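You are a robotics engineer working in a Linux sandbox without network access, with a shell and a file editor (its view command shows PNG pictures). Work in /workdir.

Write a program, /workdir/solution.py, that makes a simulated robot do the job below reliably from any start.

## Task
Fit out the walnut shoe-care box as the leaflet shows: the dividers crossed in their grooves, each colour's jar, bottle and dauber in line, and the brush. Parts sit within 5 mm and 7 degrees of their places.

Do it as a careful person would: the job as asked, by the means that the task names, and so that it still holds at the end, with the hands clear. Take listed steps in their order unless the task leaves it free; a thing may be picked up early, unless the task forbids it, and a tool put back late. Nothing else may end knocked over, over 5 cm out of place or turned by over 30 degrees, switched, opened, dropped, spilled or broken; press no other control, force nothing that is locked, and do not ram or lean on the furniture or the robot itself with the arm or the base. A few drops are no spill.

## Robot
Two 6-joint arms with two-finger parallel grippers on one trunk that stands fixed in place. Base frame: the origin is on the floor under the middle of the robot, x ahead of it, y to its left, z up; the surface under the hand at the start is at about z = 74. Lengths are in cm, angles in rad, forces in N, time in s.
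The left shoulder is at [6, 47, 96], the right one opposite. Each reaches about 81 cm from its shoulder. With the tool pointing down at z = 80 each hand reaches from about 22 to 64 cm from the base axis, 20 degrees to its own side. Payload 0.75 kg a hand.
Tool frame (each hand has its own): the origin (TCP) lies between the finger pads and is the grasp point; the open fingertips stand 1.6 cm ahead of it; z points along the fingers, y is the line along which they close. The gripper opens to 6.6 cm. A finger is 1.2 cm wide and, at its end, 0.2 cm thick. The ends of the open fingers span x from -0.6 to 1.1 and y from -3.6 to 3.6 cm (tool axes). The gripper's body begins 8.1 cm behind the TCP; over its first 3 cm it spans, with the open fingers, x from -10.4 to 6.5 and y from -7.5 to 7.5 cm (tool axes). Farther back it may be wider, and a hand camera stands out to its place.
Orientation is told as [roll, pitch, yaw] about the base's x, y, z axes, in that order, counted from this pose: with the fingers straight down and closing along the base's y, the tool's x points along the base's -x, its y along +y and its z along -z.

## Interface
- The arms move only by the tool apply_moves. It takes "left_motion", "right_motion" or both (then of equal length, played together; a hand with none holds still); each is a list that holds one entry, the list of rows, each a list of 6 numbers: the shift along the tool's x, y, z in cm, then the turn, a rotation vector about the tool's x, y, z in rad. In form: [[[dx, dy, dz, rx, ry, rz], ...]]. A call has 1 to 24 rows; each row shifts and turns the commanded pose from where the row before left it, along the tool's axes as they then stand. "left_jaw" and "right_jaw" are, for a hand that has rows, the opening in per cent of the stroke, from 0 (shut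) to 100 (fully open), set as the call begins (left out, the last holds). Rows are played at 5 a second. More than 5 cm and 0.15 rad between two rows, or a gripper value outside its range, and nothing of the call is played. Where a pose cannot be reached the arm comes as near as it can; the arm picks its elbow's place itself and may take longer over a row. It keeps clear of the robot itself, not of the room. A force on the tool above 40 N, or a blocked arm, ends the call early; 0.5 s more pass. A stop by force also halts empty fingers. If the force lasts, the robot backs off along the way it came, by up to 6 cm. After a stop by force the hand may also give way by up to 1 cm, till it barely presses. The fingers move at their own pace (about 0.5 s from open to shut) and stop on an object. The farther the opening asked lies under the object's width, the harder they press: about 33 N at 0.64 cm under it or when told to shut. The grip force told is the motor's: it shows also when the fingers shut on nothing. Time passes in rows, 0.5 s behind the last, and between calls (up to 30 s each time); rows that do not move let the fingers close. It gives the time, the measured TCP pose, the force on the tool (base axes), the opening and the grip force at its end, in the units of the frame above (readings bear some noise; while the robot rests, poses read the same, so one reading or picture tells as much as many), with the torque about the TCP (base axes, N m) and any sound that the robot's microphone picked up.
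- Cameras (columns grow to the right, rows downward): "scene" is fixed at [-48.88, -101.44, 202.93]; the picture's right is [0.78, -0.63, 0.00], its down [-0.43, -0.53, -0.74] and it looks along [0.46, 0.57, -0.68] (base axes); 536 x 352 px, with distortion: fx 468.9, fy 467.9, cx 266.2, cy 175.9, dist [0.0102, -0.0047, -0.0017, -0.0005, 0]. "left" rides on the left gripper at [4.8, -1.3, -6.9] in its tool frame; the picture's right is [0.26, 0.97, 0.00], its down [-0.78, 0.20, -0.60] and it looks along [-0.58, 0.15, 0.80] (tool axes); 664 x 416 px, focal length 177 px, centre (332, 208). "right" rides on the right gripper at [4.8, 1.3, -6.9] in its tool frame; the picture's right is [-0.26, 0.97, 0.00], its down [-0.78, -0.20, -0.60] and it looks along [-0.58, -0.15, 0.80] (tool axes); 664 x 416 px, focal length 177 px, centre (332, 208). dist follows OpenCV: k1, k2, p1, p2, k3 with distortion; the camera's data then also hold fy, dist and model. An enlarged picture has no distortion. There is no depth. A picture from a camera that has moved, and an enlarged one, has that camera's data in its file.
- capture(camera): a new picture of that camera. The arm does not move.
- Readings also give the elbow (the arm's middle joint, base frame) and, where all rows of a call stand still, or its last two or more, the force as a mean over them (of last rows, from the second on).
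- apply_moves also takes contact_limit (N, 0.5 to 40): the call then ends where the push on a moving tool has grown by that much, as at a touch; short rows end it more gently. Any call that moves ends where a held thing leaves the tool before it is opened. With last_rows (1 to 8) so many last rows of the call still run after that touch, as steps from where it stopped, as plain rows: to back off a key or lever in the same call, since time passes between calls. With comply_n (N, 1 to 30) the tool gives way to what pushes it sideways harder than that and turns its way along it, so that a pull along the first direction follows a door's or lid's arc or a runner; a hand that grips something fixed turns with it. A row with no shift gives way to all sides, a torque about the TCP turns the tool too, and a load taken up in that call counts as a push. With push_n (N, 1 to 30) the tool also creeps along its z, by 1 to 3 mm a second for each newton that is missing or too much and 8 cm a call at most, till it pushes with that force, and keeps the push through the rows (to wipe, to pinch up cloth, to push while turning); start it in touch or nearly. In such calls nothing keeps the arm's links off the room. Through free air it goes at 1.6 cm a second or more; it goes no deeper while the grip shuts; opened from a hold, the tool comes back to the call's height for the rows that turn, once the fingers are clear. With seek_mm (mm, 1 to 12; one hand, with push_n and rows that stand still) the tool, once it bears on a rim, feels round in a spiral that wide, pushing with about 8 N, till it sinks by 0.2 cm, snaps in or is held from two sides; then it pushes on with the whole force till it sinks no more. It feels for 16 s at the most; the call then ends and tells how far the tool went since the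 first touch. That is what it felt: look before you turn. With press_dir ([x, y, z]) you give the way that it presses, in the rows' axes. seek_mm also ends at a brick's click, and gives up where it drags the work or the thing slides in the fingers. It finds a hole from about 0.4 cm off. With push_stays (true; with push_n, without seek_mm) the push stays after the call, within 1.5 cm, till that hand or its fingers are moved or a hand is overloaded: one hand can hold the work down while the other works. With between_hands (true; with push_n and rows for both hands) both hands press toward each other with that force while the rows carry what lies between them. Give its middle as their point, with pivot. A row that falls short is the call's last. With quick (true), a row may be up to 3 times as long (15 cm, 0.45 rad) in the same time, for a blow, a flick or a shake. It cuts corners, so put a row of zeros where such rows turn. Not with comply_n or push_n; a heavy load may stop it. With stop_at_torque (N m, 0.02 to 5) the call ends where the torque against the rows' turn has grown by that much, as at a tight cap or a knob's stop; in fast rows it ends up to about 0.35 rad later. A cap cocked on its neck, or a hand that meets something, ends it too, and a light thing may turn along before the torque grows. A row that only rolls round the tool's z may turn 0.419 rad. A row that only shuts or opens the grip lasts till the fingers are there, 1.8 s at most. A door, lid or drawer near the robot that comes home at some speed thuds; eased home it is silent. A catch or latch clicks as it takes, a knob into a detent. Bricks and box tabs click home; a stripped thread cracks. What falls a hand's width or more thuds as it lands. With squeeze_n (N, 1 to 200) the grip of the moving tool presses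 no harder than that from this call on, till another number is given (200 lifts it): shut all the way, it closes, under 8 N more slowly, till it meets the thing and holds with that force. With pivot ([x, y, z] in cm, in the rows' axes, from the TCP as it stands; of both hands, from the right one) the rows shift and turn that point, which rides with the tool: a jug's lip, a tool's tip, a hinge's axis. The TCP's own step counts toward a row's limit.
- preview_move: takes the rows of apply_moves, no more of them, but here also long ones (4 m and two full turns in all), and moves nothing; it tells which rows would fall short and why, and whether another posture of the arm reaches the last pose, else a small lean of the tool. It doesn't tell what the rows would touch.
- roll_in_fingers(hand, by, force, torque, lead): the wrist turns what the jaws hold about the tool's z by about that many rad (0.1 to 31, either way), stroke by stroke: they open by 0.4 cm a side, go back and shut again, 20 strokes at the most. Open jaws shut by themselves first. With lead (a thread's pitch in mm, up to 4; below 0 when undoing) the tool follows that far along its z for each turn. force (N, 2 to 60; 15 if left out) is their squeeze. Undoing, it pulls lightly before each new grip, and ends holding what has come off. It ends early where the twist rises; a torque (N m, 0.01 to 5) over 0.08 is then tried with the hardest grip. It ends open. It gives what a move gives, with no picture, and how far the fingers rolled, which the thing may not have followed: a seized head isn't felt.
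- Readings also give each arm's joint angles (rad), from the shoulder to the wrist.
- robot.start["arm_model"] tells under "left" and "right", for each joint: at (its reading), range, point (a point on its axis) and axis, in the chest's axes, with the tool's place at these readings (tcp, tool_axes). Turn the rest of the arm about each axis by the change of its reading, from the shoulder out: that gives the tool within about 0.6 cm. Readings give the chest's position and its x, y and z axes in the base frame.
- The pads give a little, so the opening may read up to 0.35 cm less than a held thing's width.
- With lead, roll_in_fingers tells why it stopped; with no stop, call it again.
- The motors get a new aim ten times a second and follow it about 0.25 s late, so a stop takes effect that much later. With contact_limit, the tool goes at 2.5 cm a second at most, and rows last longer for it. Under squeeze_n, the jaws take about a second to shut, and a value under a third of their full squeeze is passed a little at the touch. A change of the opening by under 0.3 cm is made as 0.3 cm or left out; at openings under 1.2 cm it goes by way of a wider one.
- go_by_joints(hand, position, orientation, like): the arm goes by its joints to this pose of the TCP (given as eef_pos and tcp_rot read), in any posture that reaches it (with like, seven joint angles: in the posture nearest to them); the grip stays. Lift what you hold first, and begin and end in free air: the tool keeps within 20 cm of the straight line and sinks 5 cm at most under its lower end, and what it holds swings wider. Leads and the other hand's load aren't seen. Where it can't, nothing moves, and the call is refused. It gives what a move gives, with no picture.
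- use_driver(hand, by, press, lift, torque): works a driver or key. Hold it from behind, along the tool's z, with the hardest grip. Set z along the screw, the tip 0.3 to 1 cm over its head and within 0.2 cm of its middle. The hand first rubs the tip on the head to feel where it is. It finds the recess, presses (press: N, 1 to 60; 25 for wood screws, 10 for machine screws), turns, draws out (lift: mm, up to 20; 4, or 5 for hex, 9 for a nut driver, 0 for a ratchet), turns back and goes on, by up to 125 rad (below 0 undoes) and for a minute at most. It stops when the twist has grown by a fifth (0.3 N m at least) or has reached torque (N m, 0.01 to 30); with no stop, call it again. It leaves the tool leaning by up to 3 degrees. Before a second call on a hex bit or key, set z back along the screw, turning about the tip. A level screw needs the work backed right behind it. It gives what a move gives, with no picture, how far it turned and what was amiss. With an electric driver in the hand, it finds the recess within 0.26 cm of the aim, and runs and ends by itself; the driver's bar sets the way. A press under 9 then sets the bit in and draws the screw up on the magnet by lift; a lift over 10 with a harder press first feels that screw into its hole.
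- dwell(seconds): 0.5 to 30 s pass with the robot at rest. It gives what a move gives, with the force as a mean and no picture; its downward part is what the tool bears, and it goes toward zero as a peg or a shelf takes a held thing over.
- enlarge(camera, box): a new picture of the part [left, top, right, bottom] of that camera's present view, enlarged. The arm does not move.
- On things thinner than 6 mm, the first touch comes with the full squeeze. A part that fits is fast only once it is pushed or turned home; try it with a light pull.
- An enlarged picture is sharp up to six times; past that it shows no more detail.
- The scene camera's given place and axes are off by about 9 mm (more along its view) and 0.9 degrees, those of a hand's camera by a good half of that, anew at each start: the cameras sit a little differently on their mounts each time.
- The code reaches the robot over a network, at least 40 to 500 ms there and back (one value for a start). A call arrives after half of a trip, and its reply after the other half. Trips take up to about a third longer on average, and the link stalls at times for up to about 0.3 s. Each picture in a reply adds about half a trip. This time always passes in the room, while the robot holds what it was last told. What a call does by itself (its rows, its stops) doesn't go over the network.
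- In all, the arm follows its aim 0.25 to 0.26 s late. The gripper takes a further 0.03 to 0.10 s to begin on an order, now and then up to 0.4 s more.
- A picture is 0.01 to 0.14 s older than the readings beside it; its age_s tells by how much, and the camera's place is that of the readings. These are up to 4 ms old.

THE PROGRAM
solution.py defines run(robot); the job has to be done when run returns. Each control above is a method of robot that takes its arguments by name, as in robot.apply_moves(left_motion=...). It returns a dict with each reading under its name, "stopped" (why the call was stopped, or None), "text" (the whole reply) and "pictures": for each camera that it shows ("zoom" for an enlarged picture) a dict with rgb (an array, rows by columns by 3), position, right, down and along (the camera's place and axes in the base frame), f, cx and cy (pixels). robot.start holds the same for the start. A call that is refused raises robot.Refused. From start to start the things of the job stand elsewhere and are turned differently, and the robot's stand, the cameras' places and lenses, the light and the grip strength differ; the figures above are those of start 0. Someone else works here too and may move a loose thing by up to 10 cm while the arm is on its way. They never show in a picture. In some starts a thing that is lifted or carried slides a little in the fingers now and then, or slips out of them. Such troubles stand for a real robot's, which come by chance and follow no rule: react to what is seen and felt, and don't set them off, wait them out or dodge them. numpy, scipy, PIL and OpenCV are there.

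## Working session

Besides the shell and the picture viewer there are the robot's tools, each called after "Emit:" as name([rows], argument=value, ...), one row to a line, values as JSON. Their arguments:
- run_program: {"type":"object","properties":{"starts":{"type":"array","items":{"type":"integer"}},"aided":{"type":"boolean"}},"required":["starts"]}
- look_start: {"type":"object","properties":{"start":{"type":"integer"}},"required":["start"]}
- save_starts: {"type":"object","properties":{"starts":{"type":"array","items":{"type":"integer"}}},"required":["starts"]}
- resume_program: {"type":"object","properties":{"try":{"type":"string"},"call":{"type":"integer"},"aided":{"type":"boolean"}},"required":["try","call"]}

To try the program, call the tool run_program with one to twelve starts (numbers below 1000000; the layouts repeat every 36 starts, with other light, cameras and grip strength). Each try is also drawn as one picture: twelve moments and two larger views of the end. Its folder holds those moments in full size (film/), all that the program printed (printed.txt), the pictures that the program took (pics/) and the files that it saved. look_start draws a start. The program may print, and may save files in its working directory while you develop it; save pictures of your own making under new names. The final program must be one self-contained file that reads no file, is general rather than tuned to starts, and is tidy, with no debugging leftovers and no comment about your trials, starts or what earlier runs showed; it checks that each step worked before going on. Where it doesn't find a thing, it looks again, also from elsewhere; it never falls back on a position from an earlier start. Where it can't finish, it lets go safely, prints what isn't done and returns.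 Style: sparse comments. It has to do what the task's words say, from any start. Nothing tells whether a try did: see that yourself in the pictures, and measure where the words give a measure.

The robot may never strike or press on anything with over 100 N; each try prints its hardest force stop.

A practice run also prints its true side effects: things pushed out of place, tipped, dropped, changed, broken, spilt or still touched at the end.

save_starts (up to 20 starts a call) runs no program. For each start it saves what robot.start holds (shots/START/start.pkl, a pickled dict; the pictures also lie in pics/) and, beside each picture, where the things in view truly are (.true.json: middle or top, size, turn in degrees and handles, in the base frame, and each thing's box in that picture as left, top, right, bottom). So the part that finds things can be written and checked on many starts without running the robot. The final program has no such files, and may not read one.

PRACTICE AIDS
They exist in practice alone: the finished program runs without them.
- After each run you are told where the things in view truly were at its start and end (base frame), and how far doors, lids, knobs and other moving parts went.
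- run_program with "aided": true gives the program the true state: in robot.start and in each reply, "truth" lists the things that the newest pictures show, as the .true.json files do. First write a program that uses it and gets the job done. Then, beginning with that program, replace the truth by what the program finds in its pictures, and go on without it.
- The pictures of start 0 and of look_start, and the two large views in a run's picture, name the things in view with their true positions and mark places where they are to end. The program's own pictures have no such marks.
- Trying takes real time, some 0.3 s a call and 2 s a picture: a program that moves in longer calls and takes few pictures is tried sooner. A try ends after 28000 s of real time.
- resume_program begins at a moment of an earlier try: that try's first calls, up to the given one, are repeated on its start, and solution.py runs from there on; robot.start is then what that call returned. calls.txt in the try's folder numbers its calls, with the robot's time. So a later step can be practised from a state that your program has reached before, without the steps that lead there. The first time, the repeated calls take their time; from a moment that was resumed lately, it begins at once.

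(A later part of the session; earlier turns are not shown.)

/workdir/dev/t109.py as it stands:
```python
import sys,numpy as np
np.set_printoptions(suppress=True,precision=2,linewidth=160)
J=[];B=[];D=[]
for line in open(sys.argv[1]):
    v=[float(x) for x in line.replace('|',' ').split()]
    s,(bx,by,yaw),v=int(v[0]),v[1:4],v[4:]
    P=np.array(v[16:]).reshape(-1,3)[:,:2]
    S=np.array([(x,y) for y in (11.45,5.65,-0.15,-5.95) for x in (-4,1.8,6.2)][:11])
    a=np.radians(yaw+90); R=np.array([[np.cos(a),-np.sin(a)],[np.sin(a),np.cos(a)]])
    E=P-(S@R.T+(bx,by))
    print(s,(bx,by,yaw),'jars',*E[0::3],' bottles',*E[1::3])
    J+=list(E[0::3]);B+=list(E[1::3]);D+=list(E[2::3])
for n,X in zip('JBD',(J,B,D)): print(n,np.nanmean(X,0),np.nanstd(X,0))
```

Emit:
run_program(starts=[3252,3253,3254,3255,3256,3257,3258,3259,3260,3261,3262,3279])

```text
start 3252: the program ran to its end; ended at 1477 s after 670 calls; force stops 1, the hardest at 40 N; side effects: none; picture: runs/078_start3252/film.png
truly, at the start (base frame, cm): walnut shoe-care box middle [42.9, -3.7, 76.2], turned -86.0 degrees; long divider middle [27.1, -4.4, 76.5], turned -105.0 degrees; short divider middle [35.8, -26.6, 76.5], turned -35.0 degrees; short divider middle [33.4, -30.0, 76.5], turned -35.0 degrees; short divider middle [30.9, -33.5, 76.5], turned -35.0 degrees; black polish jar middle [44.0, 22.6, 76.6], turned -99.0 degrees; black tint bottle middle [34.0, 29.9, 78.2], turned 93.0 degrees; black dauber middle [59.0, -31.4, 79.8], turned -81.0 degrees; brown polish jar middle [26.1, 13.6, 76.6], turned 104.0 degrees; brown tint bottle middle [58.9, 30.1, 78.2], turned 69.0 degrees; brown dauber middle [50.7, -32.7, 79.8], turned -81.0 degrees; red polish jar middle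 [57.6, 11.8, 76.6], turned 143.0 degrees; red tint bottle middle [25.7, 29.0, 78.2], turned -122.0 degrees; red dauber middle [46.5, -33.4, 79.8], turned -81.0 degrees; blue polish jar middle [33.8, 19.4, 76.6], turned -76.0 degrees; blue tint bottle middle [51.3, 25.7, 78.2], turned -78.0 degrees
truly, at the end (base frame, cm): walnut shoe-care box middle [42.8, -3.8, 76.2], turned -86.0 degrees; long divider middle [41.5, -1.1, 76.7], turned -86.0 degrees; short divider middle [42.0, -6.9, 76.7], turned 4.0 degrees; short divider middle [41.6, -1.2, 76.7], turned 4.0 degrees; short divider middle [41.1, 4.6, 76.7], turned 4.0 degrees; black polish jar middle [38.2, 7.5, 77.6], turned -124.0 degrees; black tint bottle middle [44.0, 7.9, 79.2], turned 127.0 degrees; black dauber middle [48.2, 8.1, 80.2], turned -78.0 degrees; brown polish jar middle [38.6, 1.6, 77.6], turned 62.0 degrees; brown tint bottle middle [44.6, 1.9, 79.2], turned 27.0 degrees; brown dauber middle [48.6, 2.2, 80.2], turned 43.0 degrees; red polish jar middle [39.0, -4.4, 77.6], turned 117.0 degrees; red tint bottle middle [44.8, -3.9, 79.2], turned -28.0 degrees; red dauber middle [49.0, -3.5, 80.2], turned -1.0 degrees; blue polish jar middle [39.4, -10.0, 77.6], turned 154.0 degrees; blue tint bottle middle [45.2, -9.7, 79.2], turned -14.0 degrees
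Recovering: stopped in row 1 (left hand): the force on the tool passed its limit at 40 N (the readings are from after the stop).
Recovering: the black dauber doesn't go down.
Recovering: the black dauber doesn't go down.
Recovering: the black dauber doesn't go down.
The box is fitted out.

start 3253: the program ran to its end; ended at 1278 s after 630 calls; force stops 0; side effects: none; picture: runs/078_start3253/film.png
truly, at the start (base frame, cm): walnut shoe-care box middle [46.2, 9.8, 76.2], turned -91.0 degrees; long divider middle [31.0, 10.3, 76.5], turned -86.0 degrees; short divider middle [36.8, -16.6, 76.5], turned -10.0 degrees; short divider middle [36.1, -20.7, 76.5], turned -10.0 degrees; short divider middle [35.3, -24.9, 76.5], turned -10.0 degrees; black polish jar middle [64.8, 17.7, 76.6], turned -153.0 degrees; black tint bottle middle [40.9, 39.5, 78.2], turned 76.0 degrees; black dauber middle [59.2, -25.1, 79.8], turned -94.0 degrees; brown polish jar middle [30.5, 27.5, 76.6], turned -85.0 degrees; brown tint bottle middle [61.5, 47.1, 78.2], turned 114.0 degrees; brown dauber middle [50.8, -24.4, 79.8], turned -94.0 degrees; red polish jar middle [61.7, 9.6, 76.6], turned -57.0 degrees; red tint bottle middle [30.8, 35.5, 78.2], turned 53.0 degrees; red dauber middle [46.6, -24.1, 79.8], turned -94.0 degrees; blue polish jar middle [63.6, 25.5, 76.6], turned 66.0 degrees; blue tint bottle middle [49.5, 33.5, 78.2], turned -115.0 degrees
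truly, at the end (base frame, cm): walnut shoe-care box middle [46.2, 9.9, 76.2], turned -91.0 degrees; long divider middle [45.2, 12.7, 76.7], turned -91.0 degrees; short divider middle [45.0, 6.9, 76.7], turned 179.0 degrees; short divider middle [45.2, 12.7, 76.7], turned 179.0 degrees; short divider middle [45.3, 18.4, 76.7], turned 179.0 degrees; black polish jar middle [42.6, 21.3, 77.6], turned -80.0 degrees; black tint bottle middle [48.4, 21.3, 79.2], turned 60.0 degrees; black dauber middle [52.8, 21.2, 80.2], turned -81.0 degrees; brown polish jar middle [42.4, 15.6, 77.6], turned -87.0 degrees; brown tint bottle middle [48.3, 15.6, 79.2], turned 82.0 degrees; brown dauber middle [52.6, 15.3, 80.2], turned -5.0 degrees; red polish jar middle [42.3, 10.0, 77.6], turned -13.0 degrees; red tint bottle middle [48.1, 9.7, 79.2], turned -23.0 degrees; red dauber middle [52.5, 9.6, 80.2], turned 31.0 degrees; blue polish jar middle [42.2, 3.9, 77.6], turned 5.0 degrees; blue tint bottle middle [48.1, 3.8, 79.2], turned -177.0 degrees
Recovering: stopped in row 8 (right hand): the held thing left the tool.
The box is fitted out.

start 3254: the program ran to its end; ended at 1130 s after 499 calls; force stops 0; side effects: none; picture: runs/078_start3254/film.png
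truly, at the start (base frame, cm): walnut shoe-care box middle [42.2, -8.4, 76.2], turned 91.0 degrees; long divider middle [28.7, -5.6, 76.5], turned -88.0 degrees; short divider middle [28.6, -29.7, 76.5], turned 5.0 degrees; short divider middle [29.0, -33.9, 76.5], turned 5.0 degrees; short divider middle [29.3, -38.1, 76.5], turned 5.0 degrees; black polish jar middle [47.3, 11.7, 76.6], turned -103.0 degrees; black tint bottle middle [45.8, 20.2, 78.2], turned -97.0 degrees; black dauber middle [59.5, -40.1, 79.8], turned -98.0 degrees; brown polish jar middle [27.0, 10.8, 76.6], turned -174.0 degrees; brown tint bottle middle [53.4, 20.5, 78.2], turned -31.0 degrees; brown dauber middle [51.2, -39.0, 79.8], turned -98.0 degrees; red polish jar middle [56.1, -17.5, 76.6], turned 23.0 degrees; red tint bottle middle [27.0, 22.7, 78.2], turned 155.0 degrees; red dauber middle [47.0, -38.4, 79.8], turned -98.0 degrees; blue polish jar middle [34.9, 15.1, 76.6], turned -52.0 degrees; blue tint bottle middle [54.7, 5.1, 78.2], turned 70.0 degrees
truly, at the end (base frame, cm): walnut shoe-care box middle [42.2, -8.4, 76.2], turned 91.0 degrees; long divider middle [43.4, -11.1, 76.7], turned 91.0 degrees; short divider middle [43.5, -16.9, 76.7], turned 1.0 degrees; short divider middle [43.4, -11.1, 76.7], turned 1.0 degrees; short divider middle [43.3, -5.4, 76.7], turned -179.0 degrees; black polish jar middle [46.6, -19.7, 77.6], turned 139.0 degrees; black tint bottle middle [40.8, -19.8, 79.2], turned -141.0 degrees; black dauber middle [36.4, -20.0, 80.2], turned -66.0 degrees; brown polish jar middle [46.5, -13.9, 77.6], turned 158.0 degrees; brown tint bottle middle [40.5, -14.2, 79.2], turned 15.0 degrees; brown dauber middle [36.1, -14.1, 80.2], turned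 -52.0 degrees; red polish jar middle [46.1, -8.2, 77.6], turned 54.0 degrees; red tint bottle middle [40.4, -8.3, 79.2], turned 21.0 degrees; red dauber middle [36.0, -8.4, 80.2], turned -66.0 degrees; blue polish jar middle [46.0, -2.3, 77.6], turned 9.0 degrees; blue tint bottle middle [40.3, -2.7, 79.2], turned 41.0 degrees
The box is fitted out.

start 3255: the program ran to its end; ended at 1390 s after 633 calls; force stops 0; side effects: none; picture: runs/078_start3255/film.png
truly, at the start (base frame, cm): walnut shoe-care box middle [53.9, 7.0, 76.2], turned -89.0 degrees; long divider middle [37.3, 9.1, 76.5], turned -70.0 degrees; short divider middle [39.3, -12.8, 76.5], turned -6.0 degrees; short divider middle [38.9, -17.0, 76.5], turned -6.0 degrees; short divider middle [38.4, -21.2, 76.5], turned -6.0 degrees; black polish jar middle [55.3, 38.2, 76.6], turned 174.0 degrees; black tint bottle middle [69.9, 13.9, 78.2], turned -153.0 degrees; black dauber middle [69.3, -23.6, 79.8], turned -85.0 degrees; brown polish jar middle [46.8, 37.4, 76.6], turned -24.0 degrees; brown tint bottle middle [37.8, 46.6, 78.2], turned -4.0 degrees; brown dauber middle [61.0, -24.4, 79.8], turned -85.0 degrees; red polish jar middle [72.9, 39.4, 76.6], turned -104.0 degrees; red tint bottle middle [34.5, 35.1, 78.2], turned 119.0 degrees; red dauber middle [56.8, -24.8, 79.8], turned -85.0 degrees; blue polish jar middle [45.1, 27.9, 76.6], turned 74.0 degrees; blue tint bottle middle [63.6, 29.0, 78.2], turned 147.0 degrees
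truly, at the end (base frame, cm): walnut shoe-care box middle [53.8, 7.0, 76.2], turned -89.0 degrees; long divider middle [52.7, 9.7, 76.7], turned -89.0 degrees; short divider middle [52.6, 9.8, 76.7], turned -179.0 degrees; short divider middle [52.5, 15.6, 76.7], turned -179.0 degrees; short divider middle [52.8, 4.0, 76.7], turned -179.0 degrees; black polish jar middle [49.5, 18.3, 77.6], turned 145.0 degrees; black tint bottle middle [55.5, 18.3, 79.2], turned -92.0 degrees; black dauber middle [59.9, 18.5, 80.2], turned 37.0 degrees; brown polish jar middle [49.8, 12.6, 77.6], turned -53.0 degrees; brown tint bottle middle [55.7, 12.6, 79.2], turned 42.0 degrees; brown dauber middle [60.0, 12.8, 80.2], turned -98.0 degrees; red polish jar middle [50.0, 6.8, 77.6], turned -178.0 degrees; red tint bottle middle [55.7, 6.8, 79.2], turned 59.0 degrees; red dauber middle [60.1, 6.9, 80.2], turned 18.0 degrees; blue polish jar middle [50.1, 0.8, 77.6], turned 17.0 degrees; blue tint bottle middle [55.8, 1.0, 79.2], turned 88.0 degrees
Recovering: the fingers missed the blue jar.
Recovering: the blue jar isn't where it was.
Recovering: stopped in row 9 (left hand): the held thing left the tool.
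The box is fitted out.

start 3256: the program ran to its end; ended at 893 s after 466 calls; force stops 0; side effects: none; picture: runs/078_start3256/film.png
truly, at the start (base frame, cm): walnut shoe-care box middle [51.7, -3.1, 76.2], turned -90.0 degrees; long divider middle [36.2, -6.4, 76.5], turned -88.0 degrees; short divider middle [34.9, -25.1, 76.5], turned 3.0 degrees; short divider middle [35.1, -29.3, 76.5], turned 3.0 degrees; short divider middle [35.3, -33.5, 76.5], turned 3.0 degrees; black polish jar middle [65.4, 32.5, 76.6], turned -130.0 degrees; black tint bottle middle [48.3, 25.4, 78.2], turned -53.0 degrees; black dauber middle [58.0, -31.8, 79.8], turned -75.0 degrees; brown polish jar middle [30.2, 17.3, 76.6], turned -69.0 degrees; brown tint bottle middle [58.1, 26.3, 78.2], turned 92.0 degrees; brown dauber middle [49.9, -34.0, 79.8], turned -75.0 degrees; red polish jar middle [59.5, 18.2, 76.6], turned 140.0 degrees; red tint bottle middle [37.6, 13.5, 78.2], turned -169.0 degrees; red dauber middle [45.8, -35.2, 79.8], turned -75.0 degrees; blue polish jar middle [45.1, 17.1, 76.6], turned 78.0 degrees; blue tint bottle middle [31.7, 28.6, 78.2], turned 118.0 degrees
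truly, at the end (base frame, cm): walnut shoe-care box middle [51.6, -3.2, 76.2], turned -90.0 degrees; long divider middle [50.5, -0.4, 76.7], turned -90.0 degrees; short divider middle [50.5, -6.3, 76.7], turned -179.0 degrees; short divider middle [50.5, -0.4, 76.7], turned -179.0 degrees; short divider middle [50.4, 5.4, 76.7], turned -180.0 degrees; black polish jar middle [47.5, 8.3, 77.6], turned -160.0 degrees; black tint bottle middle [53.4, 8.5, 79.2], turned -98.0 degrees; black dauber middle [57.8, 8.3, 80.2], turned 16.0 degrees; brown polish jar middle [47.6, 2.4, 77.6], turned -128.0 degrees; brown tint bottle middle [53.5, 2.6, 79.2], turned 48.0 degrees; brown dauber middle [57.9, 2.6, 80.2], turned 31.0 degrees; red polish jar middle [47.6, -3.4, 77.6], turned 81.0 degrees; red tint bottle middle [53.4, -3.4, 79.2], turned 161.0 degrees; red dauber middle [57.9, -3.2, 80.2], turned 57.0 degrees; blue polish jar middle [47.7, -9.1, 77.6], turned -11.0 degrees; blue tint bottle middle [53.5, -9.1, 79.2], turned -32.0 degrees
The box is fitted out.

start 3257: the program ran to its end; ended at 916 s after 505 calls; force stops 0; side effects: none; picture: runs/078_start3257/film.png
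truly, at the start (base frame, cm): walnut shoe-care box middle [47.4, -7.5, 76.2], turned -90.0 degrees; long divider middle [32.6, -5.7, 76.5], turned -75.0 degrees; short divider middle [35.3, -27.2, 76.5], turned -3.0 degrees; short divider middle [35.1, -31.4, 76.5], turned -3.0 degrees; short divider middle [34.8, -35.6, 76.5], turned -3.0 degrees; black polish jar middle [57.5, 12.9, 76.6], turned -166.0 degrees; black tint bottle middle [42.0, 24.7, 78.2], turned -26.0 degrees; black dauber middle [67.2, -37.9, 79.8], turned -90.0 degrees; brown polish jar middle [30.4, 28.7, 76.6], turned 65.0 degrees; brown tint bottle middle [62.8, 23.1, 78.2], turned -129.0 degrees; brown dauber middle [58.8, -37.9, 79.8], turned -90.0 degrees; red polish jar middle [61.8, -4.1, 76.6], turned -146.0 degrees; red tint bottle middle [27.2, 11.4, 78.2], turned -2.0 degrees; red dauber middle [54.6, -37.9, 79.8], turned -90.0 degrees; blue polish jar middle [40.9, 13.9, 76.6], turned 50.0 degrees; blue tint bottle middle [49.8, 21.8, 78.2], turned 142.0 degrees
truly, at the end (base frame, cm): walnut shoe-care box middle [47.3, -7.5, 76.2], turned -90.0 degrees; long divider middle [46.2, -4.7, 76.7], turned -90.0 degrees; short divider middle [46.2, -10.6, 76.7], turned 0.0 degrees; short divider middle [46.2, -4.7, 76.7], turned -180.0 degrees; short divider middle [46.2, 1.1, 76.7], turned -180.0 degrees; black polish jar middle [43.3, 4.0, 77.6], turned -166.0 degrees; black tint bottle middle [49.0, 4.0, 79.2], turned -86.0 degrees; black dauber middle [53.4, 3.9, 80.2], turned -74.0 degrees; brown polish jar middle [43.4, -1.8, 77.6], turned -40.0 degrees; brown tint bottle middle [49.3, -1.9, 79.2], turned -174.0 degrees; brown dauber middle [53.4, -1.9, 80.2], turned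 -135.0 degrees; red polish jar middle [43.5, -7.5, 77.6], turned -71.0 degrees; red tint bottle middle [49.3, -7.5, 79.2], turned -18.0 degrees; red dauber middle [53.6, -7.6, 80.2], turned -90.0 degrees; blue polish jar middle [43.4, -13.2, 77.6], turned 125.0 degrees; blue tint bottle middle [49.2, -13.3, 79.2], turned 22.0 degrees
Recovering: the box isn't where it was.
The box is fitted out.

start 3258: the program ran to its end; ended at 1066 s after 500 calls; force stops 0; side effects: none; picture: runs/078_start3258/film.png
truly, at the start (base frame, cm): walnut shoe-care box middle [49.0, -5.0, 76.2], turned -90.0 degrees; long divider middle [35.4, 0.1, 76.5], turned -97.0 degrees; short divider middle [32.9, -27.0, 76.5], turned 24.0 degrees; short divider middle [34.6, -30.8, 76.5], turned 24.0 degrees; short divider middle [36.2, -34.7, 76.5], turned 24.0 degrees; black polish jar middle [33.7, 18.3, 76.6], turned -35.0 degrees; black tint bottle middle [64.2, 33.3, 78.2], turned 79.0 degrees; black dauber middle [67.6, -34.0, 79.8], turned -82.0 degrees; brown polish jar middle [46.4, 30.5, 76.6], turned 20.0 degrees; brown tint bottle middle [57.2, 29.7, 78.2], turned -77.0 degrees; brown dauber middle [59.2, -35.2, 79.8], turned -82.0 degrees; red polish jar middle [52.6, 16.6, 76.6], turned -150.0 degrees; red tint bottle middle [36.5, 27.4, 78.2], turned 143.0 degrees; red dauber middle [55.1, -35.8, 79.8], turned -82.0 degrees; blue polish jar middle [74.8, 23.6, 76.6], turned -109.0 degrees; blue tint bottle middle [65.5, -2.1, 78.2], turned 10.0 degrees
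truly, at the end (base frame, cm): walnut shoe-care box middle [48.9, -5.0, 76.2], turned -90.0 degrees; long divider middle [47.9, -2.3, 76.7], turned -90.0 degrees; short divider middle [47.8, -8.1, 76.7], turned 0.0 degrees; short divider middle [47.8, -2.3, 76.7], turned -180.0 degrees; short divider middle [47.8, 3.5, 76.7], turned -179.0 degrees; black polish jar middle [44.9, 6.4, 77.6], turned -4.0 degrees; black tint bottle middle [50.8, 6.5, 79.2], turned 50.0 degrees; black dauber middle [55.1, 6.4, 80.2], turned -34.0 degrees; brown polish jar middle [45.0, 0.6, 77.6], turned 50.0 degrees; brown tint bottle middle [50.8, 0.6, 79.2], turned -77.0 degrees; brown dauber middle [55.1, 0.6, 80.2], turned -82.0 degrees; red polish jar middle [45.2, -5.5, 77.6], turned -122.0 degrees; red tint bottle middle [50.8, -5.1, 79.2], turned -93.0 degrees; red dauber middle [55.2, -5.2, 80.2], turned -96.0 degrees; blue polish jar middle [45.0, -11.1, 77.6], turned -139.0 degrees; blue tint bottle middle [51.1, -11.0, 79.2], turned 74.0 degrees
Recovering: stopped in row 8 (right hand): the held thing left the tool.
The box is fitted out.

start 3259: the program ran to its end; ended at 1265 s after 539 calls; force stops 0; side effects: none; picture: runs/078_start3259/film.png
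truly, at the start (base frame, cm): walnut shoe-care box middle [48.5, 4.7, 76.2], turned -90.0 degrees; long divider middle [31.6, 4.6, 76.5], turned -98.0 degrees; short divider middle [35.1, -14.7, 76.5], turned 5.0 degrees; short divider middle [35.5, -18.9, 76.5], turned 5.0 degrees; short divider middle [35.9, -23.1, 76.5], turned 5.0 degrees; black polish jar middle [51.8, 29.4, 76.6], turned -114.0 degrees; black tint bottle middle [60.6, 26.8, 78.2], turned 64.0 degrees; black dauber middle [58.4, -23.1, 79.8], turned -90.0 degrees; brown polish jar middle [29.0, 28.9, 76.6], turned 44.0 degrees; brown tint bottle middle [40.3, 37.4, 78.2], turned -107.0 degrees; brown dauber middle [50.0, -23.1, 79.8], turned -90.0 degrees; red polish jar middle [61.9, 46.1, 76.6], turned 116.0 degrees; red tint bottle middle [69.7, 36.7, 78.2], turned 111.0 degrees; red dauber middle [45.8, -23.1, 79.8], turned -90.0 degrees; blue polish jar middle [37.7, 28.2, 76.6], turned -45.0 degrees; blue tint bottle middle [60.9, 4.6, 78.2], turned -128.0 degrees
truly, at the end (base frame, cm): walnut shoe-care box middle [48.4, 4.7, 76.2], turned -90.0 degrees; long divider middle [47.2, 7.4, 76.7], turned -90.0 degrees; short divider middle [47.3, 1.6, 76.7], turned -179.0 degrees; short divider middle [47.2, 7.4, 76.7], turned -180.0 degrees; short divider middle [47.2, 13.2, 76.7], turned -179.0 degrees; black polish jar middle [44.3, 16.1, 77.6], turned -128.0 degrees; black tint bottle middle [50.2, 16.2, 79.2], turned 50.0 degrees; black dauber middle [54.5, 16.2, 80.2], turned -58.0 degrees; brown polish jar middle [44.3, 10.3, 77.6], turned -12.0 degrees; brown tint bottle middle [50.1, 10.3, 79.2], turned -105.0 degrees; brown dauber middle [54.5, 10.4, 80.2], turned -148.0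 degrees; red polish jar middle [44.4, 4.5, 77.6], turned 72.0 degrees; red tint bottle middle [50.3, 4.5, 79.2], turned 82.0 degrees; red dauber middle [54.5, 4.6, 80.2], turned 47.0 degrees; blue polish jar middle [44.4, -1.4, 77.6], turned 31.0 degrees; blue tint bottle middle [50.3, -1.5, 79.2], turned -156.0 degrees
Recovering: the brown jar isn't where it was.
The box is fitted out.

start 3260: the program ran to its end; ended at 927 s after 464 calls; force stops 0; side effects: none; picture: runs/078_start3260/film.png
truly, at the start (base frame, cm): walnut shoe-care box middle [41.9, -10.2, 76.2], turned -88.0 degrees; long divider middle [28.3, -14.6, 76.5], turned -99.0 degrees; short divider middle [27.8, -31.1, 76.5], turned 3.0 degrees; short divider middle [28.0, -35.3, 76.5], turned 3.0 degrees; short divider middle [28.3, -39.4, 76.5], turned 3.0 degrees; black polish jar middle [55.3, 1.7, 76.6], turned -28.0 degrees; black tint bottle middle [26.1, 34.5, 78.2], turned -133.0 degrees; black dauber middle [53.1, -39.0, 79.8], turned -99.0 degrees; brown polish jar middle [28.5, 9.9, 76.6], turned 164.0 degrees; brown tint bottle middle [55.4, -7.9, 78.2], turned -142.0 degrees; brown dauber middle [44.8, -37.7, 79.8], turned -99.0 degrees; red polish jar middle [55.5, 19.2, 76.6], turned -129.0 degrees; red tint bottle middle [34.8, 20.4, 78.2], turned -63.0 degrees; red dauber middle [40.6, -37.0, 79.8], turned -99.0 degrees; blue polish jar middle [40.0, 10.2, 76.6], turned -57.0 degrees; blue tint bottle middle [54.9, 27.6, 78.2], turned -100.0 degrees
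truly, at the end (base frame, cm): walnut shoe-care box middle [41.9, -10.2, 76.2], turned -88.0 degrees; long divider middle [40.7, -7.5, 76.7], turned -88.0 degrees; short divider middle [40.9, -13.3, 76.7], turned 2.0 degrees; short divider middle [40.6, -7.5, 76.7], turned 2.0 degrees; short divider middle [40.4, -1.7, 76.7], turned 2.0 degrees; black polish jar middle [37.5, 0.9, 77.6], turned -71.0 degrees; black tint bottle middle [43.2, 1.4, 79.2], turned -56.0 degrees; black dauber middle [47.6, 1.6, 80.2], turned -22.0 degrees; brown polish jar middle [37.7, -4.6, 77.6], turned 136.0 degrees; brown tint bottle middle [43.4, -4.4, 79.2], turned -155.0 degrees; brown dauber middle [47.7, -4.2, 80.2], turned -22.0 degrees; red polish jar middle [38.0, -10.5, 77.6], turned 158.0 degrees; red tint bottle middle [43.8, -10.2, 79.2], turned 44.0 degrees; red dauber middle [48.0, -10.0, 80.2], turned -68.0 degrees; blue polish jar middle [38.3, -16.4, 77.6], turned -160.0 degrees; blue tint bottle middle [44.1, -16.0, 79.2], turned -53.0 degrees
Recovering: the box isn't where it was.
The box is fitted out.

start 3261: the program ran to its end; ended at 1311 s after 605 calls; force stops 0; side effects: none; picture: runs/078_start3261/film.png
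truly, at the start (base frame, cm): walnut shoe-care box middle [42.4, -6.3, 76.2], turned -94.0 degrees; long divider middle [26.0, -15.2, 76.5], turned -94.0 degrees; short divider middle [30.3, -32.2, 76.5], turned -17.0 degrees; short divider middle [29.1, -36.3, 76.5], turned -17.0 degrees; short divider middle [27.9, -40.3, 76.5], turned -17.0 degrees; black polish jar middle [25.3, 20.1, 76.6], turned -114.0 degrees; black tint bottle middle [25.8, 7.9, 78.2], turned -4.0 degrees; black dauber middle [56.4, -39.2, 79.8], turned -89.0 degrees; brown polish jar middle [62.2, 20.2, 76.6], turned -144.0 degrees; brown tint bottle middle [55.9, 30.8, 78.2], turned -56.0 degrees; brown dauber middle [48.0, -39.4, 79.8], turned -89.0 degrees; red polish jar middle [56.9, -14.0, 76.6], turned 16.0 degrees; red tint bottle middle [34.2, 21.9, 78.2], turned -169.0 degrees; red dauber middle [43.8, -39.5, 79.8], turned -89.0 degrees; blue polish jar middle [43.1, 19.6, 76.6], turned 174.0 degrees; blue tint bottle middle [57.2, 1.1, 78.2], turned 39.0 degrees
truly, at the end (base frame, cm): walnut shoe-care box middle [42.6, -6.0, 76.2], turned -94.0 degrees; long divider middle [41.7, -3.2, 76.7], turned 86.0 degrees; short divider middle [41.2, -8.9, 76.7], turned -4.0 degrees; short divider middle [41.7, -3.2, 76.7], turned -4.0 degrees; short divider middle [42.1, 2.6, 76.7], turned -4.0 degrees; black polish jar middle [39.5, 5.7, 77.6], turned -118.0 degrees; black tint bottle middle [45.4, 5.2, 79.2], turned 7.0 degrees; black dauber middle [49.7, 5.0, 80.2], turned -118.0 degrees; brown polish jar middle [39.2, -0.3, 77.6], turned -163.0 degrees; brown tint bottle middle [44.9, -0.5, 79.2], turned -121.0 degrees; brown dauber middle [49.3, -0.9, 80.2], turned -138.0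 degrees; red polish jar middle [38.6, -5.9, 77.6], turned 41.0 degrees; red tint bottle middle [44.3, -6.4, 79.2], turned -53.0 degrees; red dauber middle [48.7, -6.7, 80.2], turned -93.0 degrees; blue polish jar middle [38.2, -11.6, 77.6], turned 34.0 degrees; blue tint bottle middle [43.9, -12.2, 79.2], turned 20.0 degrees
Recovering: the box isn't where it was.
Recovering: the short divider can't be put down as it is held.
The box is fitted out.

start 3262: the program ran to its end; ended at 919 s after 492 calls; force stops 0; side effects: none; picture: runs/078_start3262/film.png
truly, at the start (base frame, cm): walnut shoe-care box middle [49.2, -14.3, 76.2], turned -91.0 degrees; long divider middle [32.5, -12.7, 76.5], turned -74.0 degrees; short divider middle [35.4, -35.0, 76.5], turned -6.0 degrees; short divider middle [35.0, -39.2, 76.5], turned -6.0 degrees; short divider middle [34.6, -43.4, 76.5], turned -6.0 degrees; black polish jar middle [61.8, 24.2, 76.6], turned 52.0 degrees; black tint bottle middle [63.5, 2.3, 78.2], turned -48.0 degrees; black dauber middle [64.5, -45.7, 79.8], turned -103.0 degrees; brown polish jar middle [33.2, 17.3, 76.6], turned 125.0 degrees; brown tint bottle middle [63.1, -17.4, 78.2], turned 44.0 degrees; brown dauber middle [56.3, -43.8, 79.8], turned -103.0 degrees; red polish jar middle [47.3, 16.6, 76.6], turned -22.0 degrees; red tint bottle middle [31.4, 29.1, 78.2], turned 67.0 degrees; red dauber middle [52.2, -42.9, 79.8], turned -103.0 degrees; blue polish jar middle [32.6, 9.0, 76.6], turned -151.0 degrees; blue tint bottle middle [47.2, 8.5, 78.2], turned -54.0 degrees
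truly, at the end (base frame, cm): walnut shoe-care box middle [49.0, -14.4, 76.2], turned -91.0 degrees; long divider middle [47.9, -11.6, 76.7], turned -91.0 degrees; short divider middle [47.8, -17.4, 76.7], turned -1.0 degrees; short divider middle [47.9, -11.6, 76.7], turned -1.0 degrees; short divider middle [48.0, -5.8, 76.7], turned 179.0 degrees; black polish jar middle [45.3, -3.0, 77.6], turned 36.0 degrees; black tint bottle middle [51.0, -2.8, 79.2], turned -19.0 degrees; black dauber middle [55.3, -3.0, 80.2], turned -31.0 degrees; brown polish jar middle [45.2, -8.8, 77.6], turned -116.0 degrees; brown tint bottle middle [50.9, -8.8, 79.2], turned 57.0 degrees; brown dauber middle [55.2, -8.8, 80.2], turned -29.0 degrees; red polish jar middle [44.7, -14.2, 77.6], turned 37.0 degrees; red tint bottle middle [50.8, -14.3, 79.2], turned 6.0 degrees; red dauber middle [55.2, -14.6, 80.2], turned -74.0 degrees; blue polish jar middle [44.7, -20.2, 77.6], turned -122.0 degrees; blue tint bottle middle [50.8, -20.3, 79.2], turned -175.0 degrees
The box is fitted out.

start 3279: the program ran to its end; ended at 1066 s after 513 calls; force stops 0; side effects: none; picture: runs/078_start3279/film.png
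truly, at the start (base frame, cm): walnut shoe-care box middle [51.3, -3.5, 76.2], turned -94.0 degrees; long divider middle [34.4, -1.5, 76.5], turned -74.0 degrees; short divider middle [35.2, -27.1, 76.5], turned -2.0 degrees; short divider middle [35.0, -31.3, 76.5], turned -2.0 degrees; short divider middle [34.8, -35.5, 76.5], turned -2.0 degrees; black polish jar middle [63.9, 27.3, 76.6], turned -67.0 degrees; black tint bottle middle [39.3, 30.8, 78.2], turned 70.0 degrees; black dauber middle [58.1, -32.1, 79.8], turned -87.0 degrees; brown polish jar middle [31.1, 39.5, 76.6], turned 3.0 degrees; brown tint bottle middle [56.0, 25.0, 78.2], turned -87.0 degrees; brown dauber middle [49.7, -32.5, 79.8], turned -87.0 degrees; red polish jar middle [55.8, 17.8, 76.6], turned -90.0 degrees; red tint bottle middle [32.3, 19.4, 78.2], turned -157.0 degrees; red dauber middle [45.5, -32.7, 79.8], turned -87.0 degrees; blue polish jar middle [45.1, 18.1, 76.6], turned -40.0 degrees; blue tint bottle middle [46.9, 26.1, 78.2], turned -84.0 degrees
truly, at the end (base frame, cm): walnut shoe-care box middle [51.4, -3.4, 76.2], turned -94.0 degrees; long divider middle [50.5, -0.6, 76.7], turned -93.0 degrees; short divider middle [50.1, -6.4, 76.7], turned -3.0 degrees; short divider middle [50.5, -0.6, 76.7], turned -3.0 degrees; short divider middle [50.9, 5.2, 76.7], turned 176.0 degrees; black polish jar middle [48.2, 8.2, 77.6], turned -101.0 degrees; black tint bottle middle [54.0, 7.9, 79.2], turned 127.0 degrees; black dauber middle [58.4, 7.6, 80.2], turned -135.0 degrees; brown polish jar middle [47.9, 2.4, 77.6], turned 89.0 degrees; brown tint bottle middle [53.6, 2.1, 79.2], turned -76.0 degrees; brown dauber middle [58.1, 1.8, 80.2], turned 45.0 degrees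; red polish jar middle [47.5, -3.4, 77.6], turned -154.0 degrees; red tint bottle middle [53.3, -3.7, 79.2], turned -26.0 degrees; red dauber middle [57.6, -3.9, 80.2], turned 179.0 degrees; blue polish jar middle [47.2, -9.1, 77.6], turned -149.0 degrees; blue tint bottle middle [53.0, -9.5, 79.2], turned 2.0 degrees
The box is fitted out.
```

```bash
cd /workdir && cat > e078.txt <<'EOF'
3252|42.8 -3.8 -86|41.5 -1.1 76.7 -86|42.0 -6.9 76.7 4 41.6 -1.2 76.7 4 41.1 4.6 76.7 4|38.2 7.5 77.6 44.0 7.9 79.2 48.2 8.1 80.2 38.6 1.6 77.6 44.6 1.9 79.2 48.6 2.2 80.2 39.0 -4.4 77.6 44.8 -3.9 79.2 49.0 -3.5 80.2|39.4 -10.0 77.6 45.2 -9.7 79.2
3253|46.2 9.9 -91|45.2 12.7 76.7 -91|45.0 6.9 76.7 179 45.2 12.7 76.7 179 45.3 18.4 76.7 179|42.6 21.3 77.6 48.4 21.3 79.2 52.8 21.2 80.2 42.4 15.6 77.6 48.3 15.6 79.2 52.6 15.3 80.2 42.3 10.0 77.6 48.1 9.7 79.2 52.5 9.6 80.2|42.2 3.9 77.6 48.1 3.8 79.2
3254|42.2 -8.4 91|43.4 -11.1 76.7 91|43.5 -16.9 76.7 1 43.4 -11.1 76.7 1 43.3 -5.4 76.7 -179|46.6 -19.7 77.6 40.8 -19.8 79.2 36.4 -20.0 80.2 46.5 -13.9 77.6 40.5 -14.2 79.2 36.1 -14.1 80.2 46.1 -8.2 77.6 40.4 -8.3 79.2 36.0 -8.4 80.2|46.0 -2.3 77.6 40.3 -2.7 79.2
3255|53.8 7.0 -89|52.7 9.7 76.7 -89|52.6 9.8 76.7 -179 52.5 15.6 76.7 -179 52.8 4.0 76.7 -179|49.5 18.3 77.6 55.5 18.3 79.2 59.9 18.5 80.2 49.8 12.6 77.6 55.7 12.6 79.2 60.0 12.8 80.2 50.0 6.8 77.6 55.7 6.8 79.2 60.1 6.9 80.2|50.1 0.8 77.6 55.8 1.0 79.2
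3256|51.6 -3.2 -90|50.5 -0.4 76.7 -90|50.5 -6.3 76.7 -179 50.5 -0.4 76.7 -179 50.4 5.4 76.7 -180|47.5 8.3 77.6 53.4 8.5 79.2 57.8 8.3 80.2 47.6 2.4 77.6 53.5 2.6 79.2 57.9 2.6 80.2 47.6 -3.4 77.6 53.4 -3.4 79.2 57.9 -3.2 80.2|47.7 -9.1 77.6 53.5 -9.1 79.2
3257|47.3 -7.5 -90|46.2 -4.7 76.7 -90|46.2 -10.6 76.7 0 46.2 -4.7 76.7 -180 46.2 1.1 76.7 -180|43.3 4.0 77.6 49.0 4.0 79.2 53.4 3.9 80.2 43.4 -1.8 77.6 49.3 -1.9 79.2 53.4 -1.9 80.2 43.5 -7.5 77.6 49.3 -7.5 79.2 53.6 -7.6 80.2|43.4 -13.2 77.6 49.2 -13.3 79.2
3258|48.9 -5.0 -90|47.9 -2.3 76.7 -90|47.8 -8.1 76.7 0 47.8 -2.3 76.7 -180 47.8 3.5 76.7 -179|44.9 6.4 77.6 50.8 6.5 79.2 55.1 6.4 80.2 45.0 0.6 77.6 50.8 0.6 79.2 55.1 0.6 80.2 45.2 -5.5 77.6 50.8 -5.1 79.2 55.2 -5.2 80.2|45.0 -11.1 77.6 51.1 -11.0 79.2
3259|48.4 4.7 -90|47.2 7.4 76.7 -90|47.3 1.6 76.7 -179 47.2 7.4 76.7 -180 47.2 13.2 76.7 -179|44.3 16.1 77.6 50.2 16.2 79.2 54.5 16.2 80.2 44.3 10.3 77.6 50.1 10.3 79.2 54.5 10.4 80.2 44.4 4.5 77.6 50.3 4.5 79.2 54.5 4.6 80.2|44.4 -1.4 77.6 50.3 -1.5 79.2
3260|41.9 -10.2 -88|40.7 -7.5 76.7 -88|40.9 -13.3 76.7 2 40.6 -7.5 76.7 2 40.4 -1.7 76.7 2|37.5 0.9 77.6 43.2 1.4 79.2 47.6 1.6 80.2 37.7 -4.6 77.6 43.4 -4.4 79.2 47.7 -4.2 80.2 38.0 -10.5 77.6 43.8 -10.2 79.2 48.0 -10.0 80.2|38.3 -16.4 77.6 44.1 -16.0 79.2
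3261|42.6 -6.0 -94|41.7 -3.2 76.7 86|41.2 -8.9 76.7 -4 41.7 -3.2 76.7 -4 42.1 2.6 76.7 -4|39.5 5.7 77.6 45.4 5.2 79.2 49.7 5.0 80.2 39.2 -0.3 77.6 44.9 -0.5 79.2 49.3 -0.9 80.2 38.6 -5.9 77.6 44.3 -6.4 79.2 48.7 -6.7 80.2|38.2 -11.6 77.6 43.9 -12.2 79.2
3262|49.0 -14.4 -91|47.9 -11.6 76.7 -91|47.8 -17.4 76.7 -1 47.9 -11.6 76.7 -1 48.0 -5.8 76.7 179|45.3 -3.0 77.6 51.0 -2.8 79.2 55.3 -3.0 80.2 45.2 -8.8 77.6 50.9 -8.8 79.2 55.2 -8.8 80.2 44.7 -14.2 77.6 50.8 -14.3 79.2 55.2 -14.6 80.2|44.7 -20.2 77.6 50.8 -20.3 79.2
3279|51.4 -3.4 -94|50.5 -0.6 76.7 -93|50.1 -6.4 76.7 -3 50.5 -0.6 76.7 -3 50.9 5.2 76.7 176|48.2 8.2 77.6 54.0 7.9 79.2 58.4 7.6 80.2 47.9 2.4 77.6 53.6 2.1 79.2 58.1 1.8 80.2 47.5 -3.4 77.6 53.3 -3.7 79.2 57.6 -3.9 80.2|47.2 -9.1 77.6 53.0 -9.5 79.2
EOF
python3 dev/endcheck.py < e078.txt; python3 dev/t109.py e078.txt; python3 dev/lastpics.py '078_*' 1; cp view/a.png view/a1.png; python3 dev/lastpics.py '078_*' 2; cp view/a.png view/a2.png; cat dev/lastpics.py; cat dev/endcheck.py
```

```text
3252 True True [(0.25, 'red jar'), (0.25, 'black bottle'), (0.4, 'brown bottle')] divider turn 0.0
3253 True True [(0.22, 'brown bottle'), (0.24, 'blue bottle'), (0.24, 'black jar')] divider turn 0.0
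3254 True True [(0.22, 'blue bottle'), (0.22, 'black jar'), (0.22, 'brown jar')] divider turn 0.0
3255 True True [(0.21, 'black bottle'), (0.21, 'brown bottle'), (0.27, 'blue jar')] divider turn 0.0
3256 True True [(0.18, 'brown dauber'), (0.18, 'brown bottle'), (0.25, 'black bottle')] divider turn 1.0
3257 True True [(0.25, 'red bottle'), (0.25, 'red jar'), (0.27, 'blue jar')] divider turn 0.0
3258 True True [(0.19, 'blue jar'), (0.4, 'blue bottle'), (0.46, 'red jar')] divider turn 1.0
3259 True True [(0.12, 'brown jar'), (0.16, 'blue jar'), (0.27, 'blue bottle')] divider turn 1.0
3260 True True [(0.21, 'blue bottle'), (0.23, 'blue jar'), (0.24, 'brown dauber')] divider turn 0.0
3261 True True [(0.16, 'blue bottle'), (0.23, 'black bottle'), (0.3, 'brown jar')] divider turn 0.0
3262 True True [(0.22, 'blue jar'), (0.28, 'red bottle'), (0.41, 'red jar')] divider turn 0.0
3279 True True [(0.17, 'red jar'), (0.22, 'blue jar'), (0.22, 'blue bottle')] divider turn 1.0
3252 (42.8, -3.8, -86.0) jars [0.19 0.16] [0.18 0.04] [ 0.18 -0.17] [0.18 0.01]  bottles [0.2  0.15] [ 0.4  -0.06] [ 0.19 -0.08] [ 0.19 -0.09]
3253 (46.2, 9.9, -91.0) jars [ 0.2  -0.12] [ 0.1  -0.02] [0.1  0.18] [ 0.1  -0.12]  bottles [ 0.2  -0.02] [0.2  0.08] [ 0.1  -0.02] [ 0.2  -0.12]
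3254 (42.2, -8.4, 91.0) jars [0.2  0.08] [0.2  0.08] [-0.1  -0.02] [-0.1   0.08]  bottles [0.2  0.08] [ 0.   -0.12] [ 0.   -0.02] [ 0.   -0.22]
3255 (53.8, 7.0, -89.0) jars [-0.1  -0.08] [0.1  0.02] [0.2  0.02] [ 0.2  -0.18]  bottles [ 0.1  -0.18] [ 0.2  -0.08] [ 0.1  -0.08] [ 0.1  -0.08]
3256 (51.6, -3.2, -90.0) jars [-0.1   0.05] [ 0.   -0.05] [ 0.   -0.05] [0.1  0.05]  bottles [0.   0.25] [0.1  0.15] [ 0.   -0.05] [0.1  0.05]
3257 (47.3, -7.5, -90.0) jars [0.   0.05] [0.1  0.05] [0.2  0.15] [0.1  0.25]  bottles [-0.1   0.05] [ 0.2  -0.05] [0.2  0.15] [0.1  0.15]
3258 (48.9, -5.0, -90.0) jars [ 0.   -0.05] [ 0.1  -0.05] [ 0.3  -0.35] [ 0.1  -0.15]  bottles [0.1  0.05] [ 0.1  -0.05] [0.1  0.05] [ 0.4  -0.05]
3259 (48.4, 4.7, -90.0) jars [-0.1  -0.05] [-0.1  -0.05] [ 0.   -0.05] [ 0.   -0.15]  bottles [0.   0.05] [-0.1  -0.05] [ 0.1  -0.05] [ 0.1  -0.25]
3260 (41.9, -10.2, -88.0) jars [-0.  -0.2] [-0.01  0.09] [ 0.09 -0.01] [ 0.19 -0.11]  bottles [-0.1   0.09] [-0.1   0.09] [0.1  0.09] [0.19 0.08]
3261 (42.6, -6.0, -94.0) jars [ 0.09 -0.  ] [ 0.2  -0.22] [ 0.   -0.03] [0.01 0.06]  bottles [ 0.21 -0.1 ] [ 0.11 -0.01] [-0.09 -0.12] [-0.08 -0.14]
3262 (49.0, -14.4, -91.0) jars [ 0.1  -0.12] [ 0.1  -0.12] [-0.3   0.28] [-0.2   0.08]  bottles [0.   0.18] [ 0.   -0.02] [0.   0.28] [0.1  0.08]
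3279 (51.4, -3.4, -94.0) jars [-0.01 -0.1 ] [ 0.1  -0.12] [ 0.1  -0.13] [ 0.21 -0.04]  bottles [0.01 0.  ] [ 0.01 -0.01] [ 0.11 -0.02] [ 0.22 -0.04]
J [ 0.07 -0.02] [0.12 0.12]
B [ 0.09 -0.  ] [0.12 0.11]
D [0.02 0.01] [0.1  0.08]
import sys,cv2,numpy as np,glob
ims=[]
for d in sorted(glob.glob('/workdir/runs/'+sys.argv[1])):
    f=sorted(glob.glob(d+'/pics/*.png'))[-int(sys.argv[2])]
    im=cv2.imread(f)[0:290,110:554]
    im=np.clip(255*(im/255.)**.75,0,255).astype(np.uint8)
    cv2.putText(im,d[-4:]+' '+f.split('/')[-1][:-4],(5,20),0,.6,(0,255,255),2); ims.append(im)
ims+=[ims[0]*0]*(-len(ims)%4)
cv2.imwrite('/workdir/view/a.png',np.vstack([np.hstack(ims[i:i+4]) for i in range(0,len(ims),4)]))
"""Reads lines: start | box x y yaw | long x y z yaw | 3 shorts x y z yaw | then x y z of jar,bottle,dauber per colour (blue: no dauber)."""
import sys,numpy as np
names=[c+' '+k for c in ('black','brown','red','blue') for k in ('jar','bottle','dauber')][:11]
seats=[(x,y,z) for y in (11.45,5.65,-0.15,-5.95) for x,z in ((-4,77.65),(1.8,79.2),(6.2,80.2))][:11]
for line in sys.stdin:
    if not line.strip(): continue
    v=[float(x) for x in line.replace('|',' ').replace(',',' ').split()]
    s,(bx,by,yaw),v=int(v[0]),v[1:4],v[4:]
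    a=np.radians(yaw+90); R=np.array([[np.cos(a),np.sin(a)],[-np.sin(a),np.cos(a)]])
    loc=lambda p:np.r_[R@(np.array(p[:2])-(bx,by)),p[2]]
    out=[(np.linalg.norm(loc(v[:3])-(-1.1,2.75,76.7)),'long')]; ang=[abs((v[3]-yaw+90)%180-90)]
    used=set()
    for i in range(3):
        p=v[4+4*i:8+4*i]; e=[np.linalg.norm(loc(p)-(-1.1,y,76.7)) for y in (8.55,2.75,-3.05)]
        used.add(int(np.argmin(e))); out.append((min(e),'short')); ang.append(abs((p[3]-yaw)%180-90))
    for i,(n,S) in enumerate(zip(names,seats)): out.append((np.linalg.norm(loc(v[16+3*i:19+3*i])-S),n))
    print(s,len(v)==49,len(used)==3,[(round(float(e),2),n) for e,n in sorted(o for o in out if np.isfinite(o[0]))[-3:]],'divider turn',max(ang))
```

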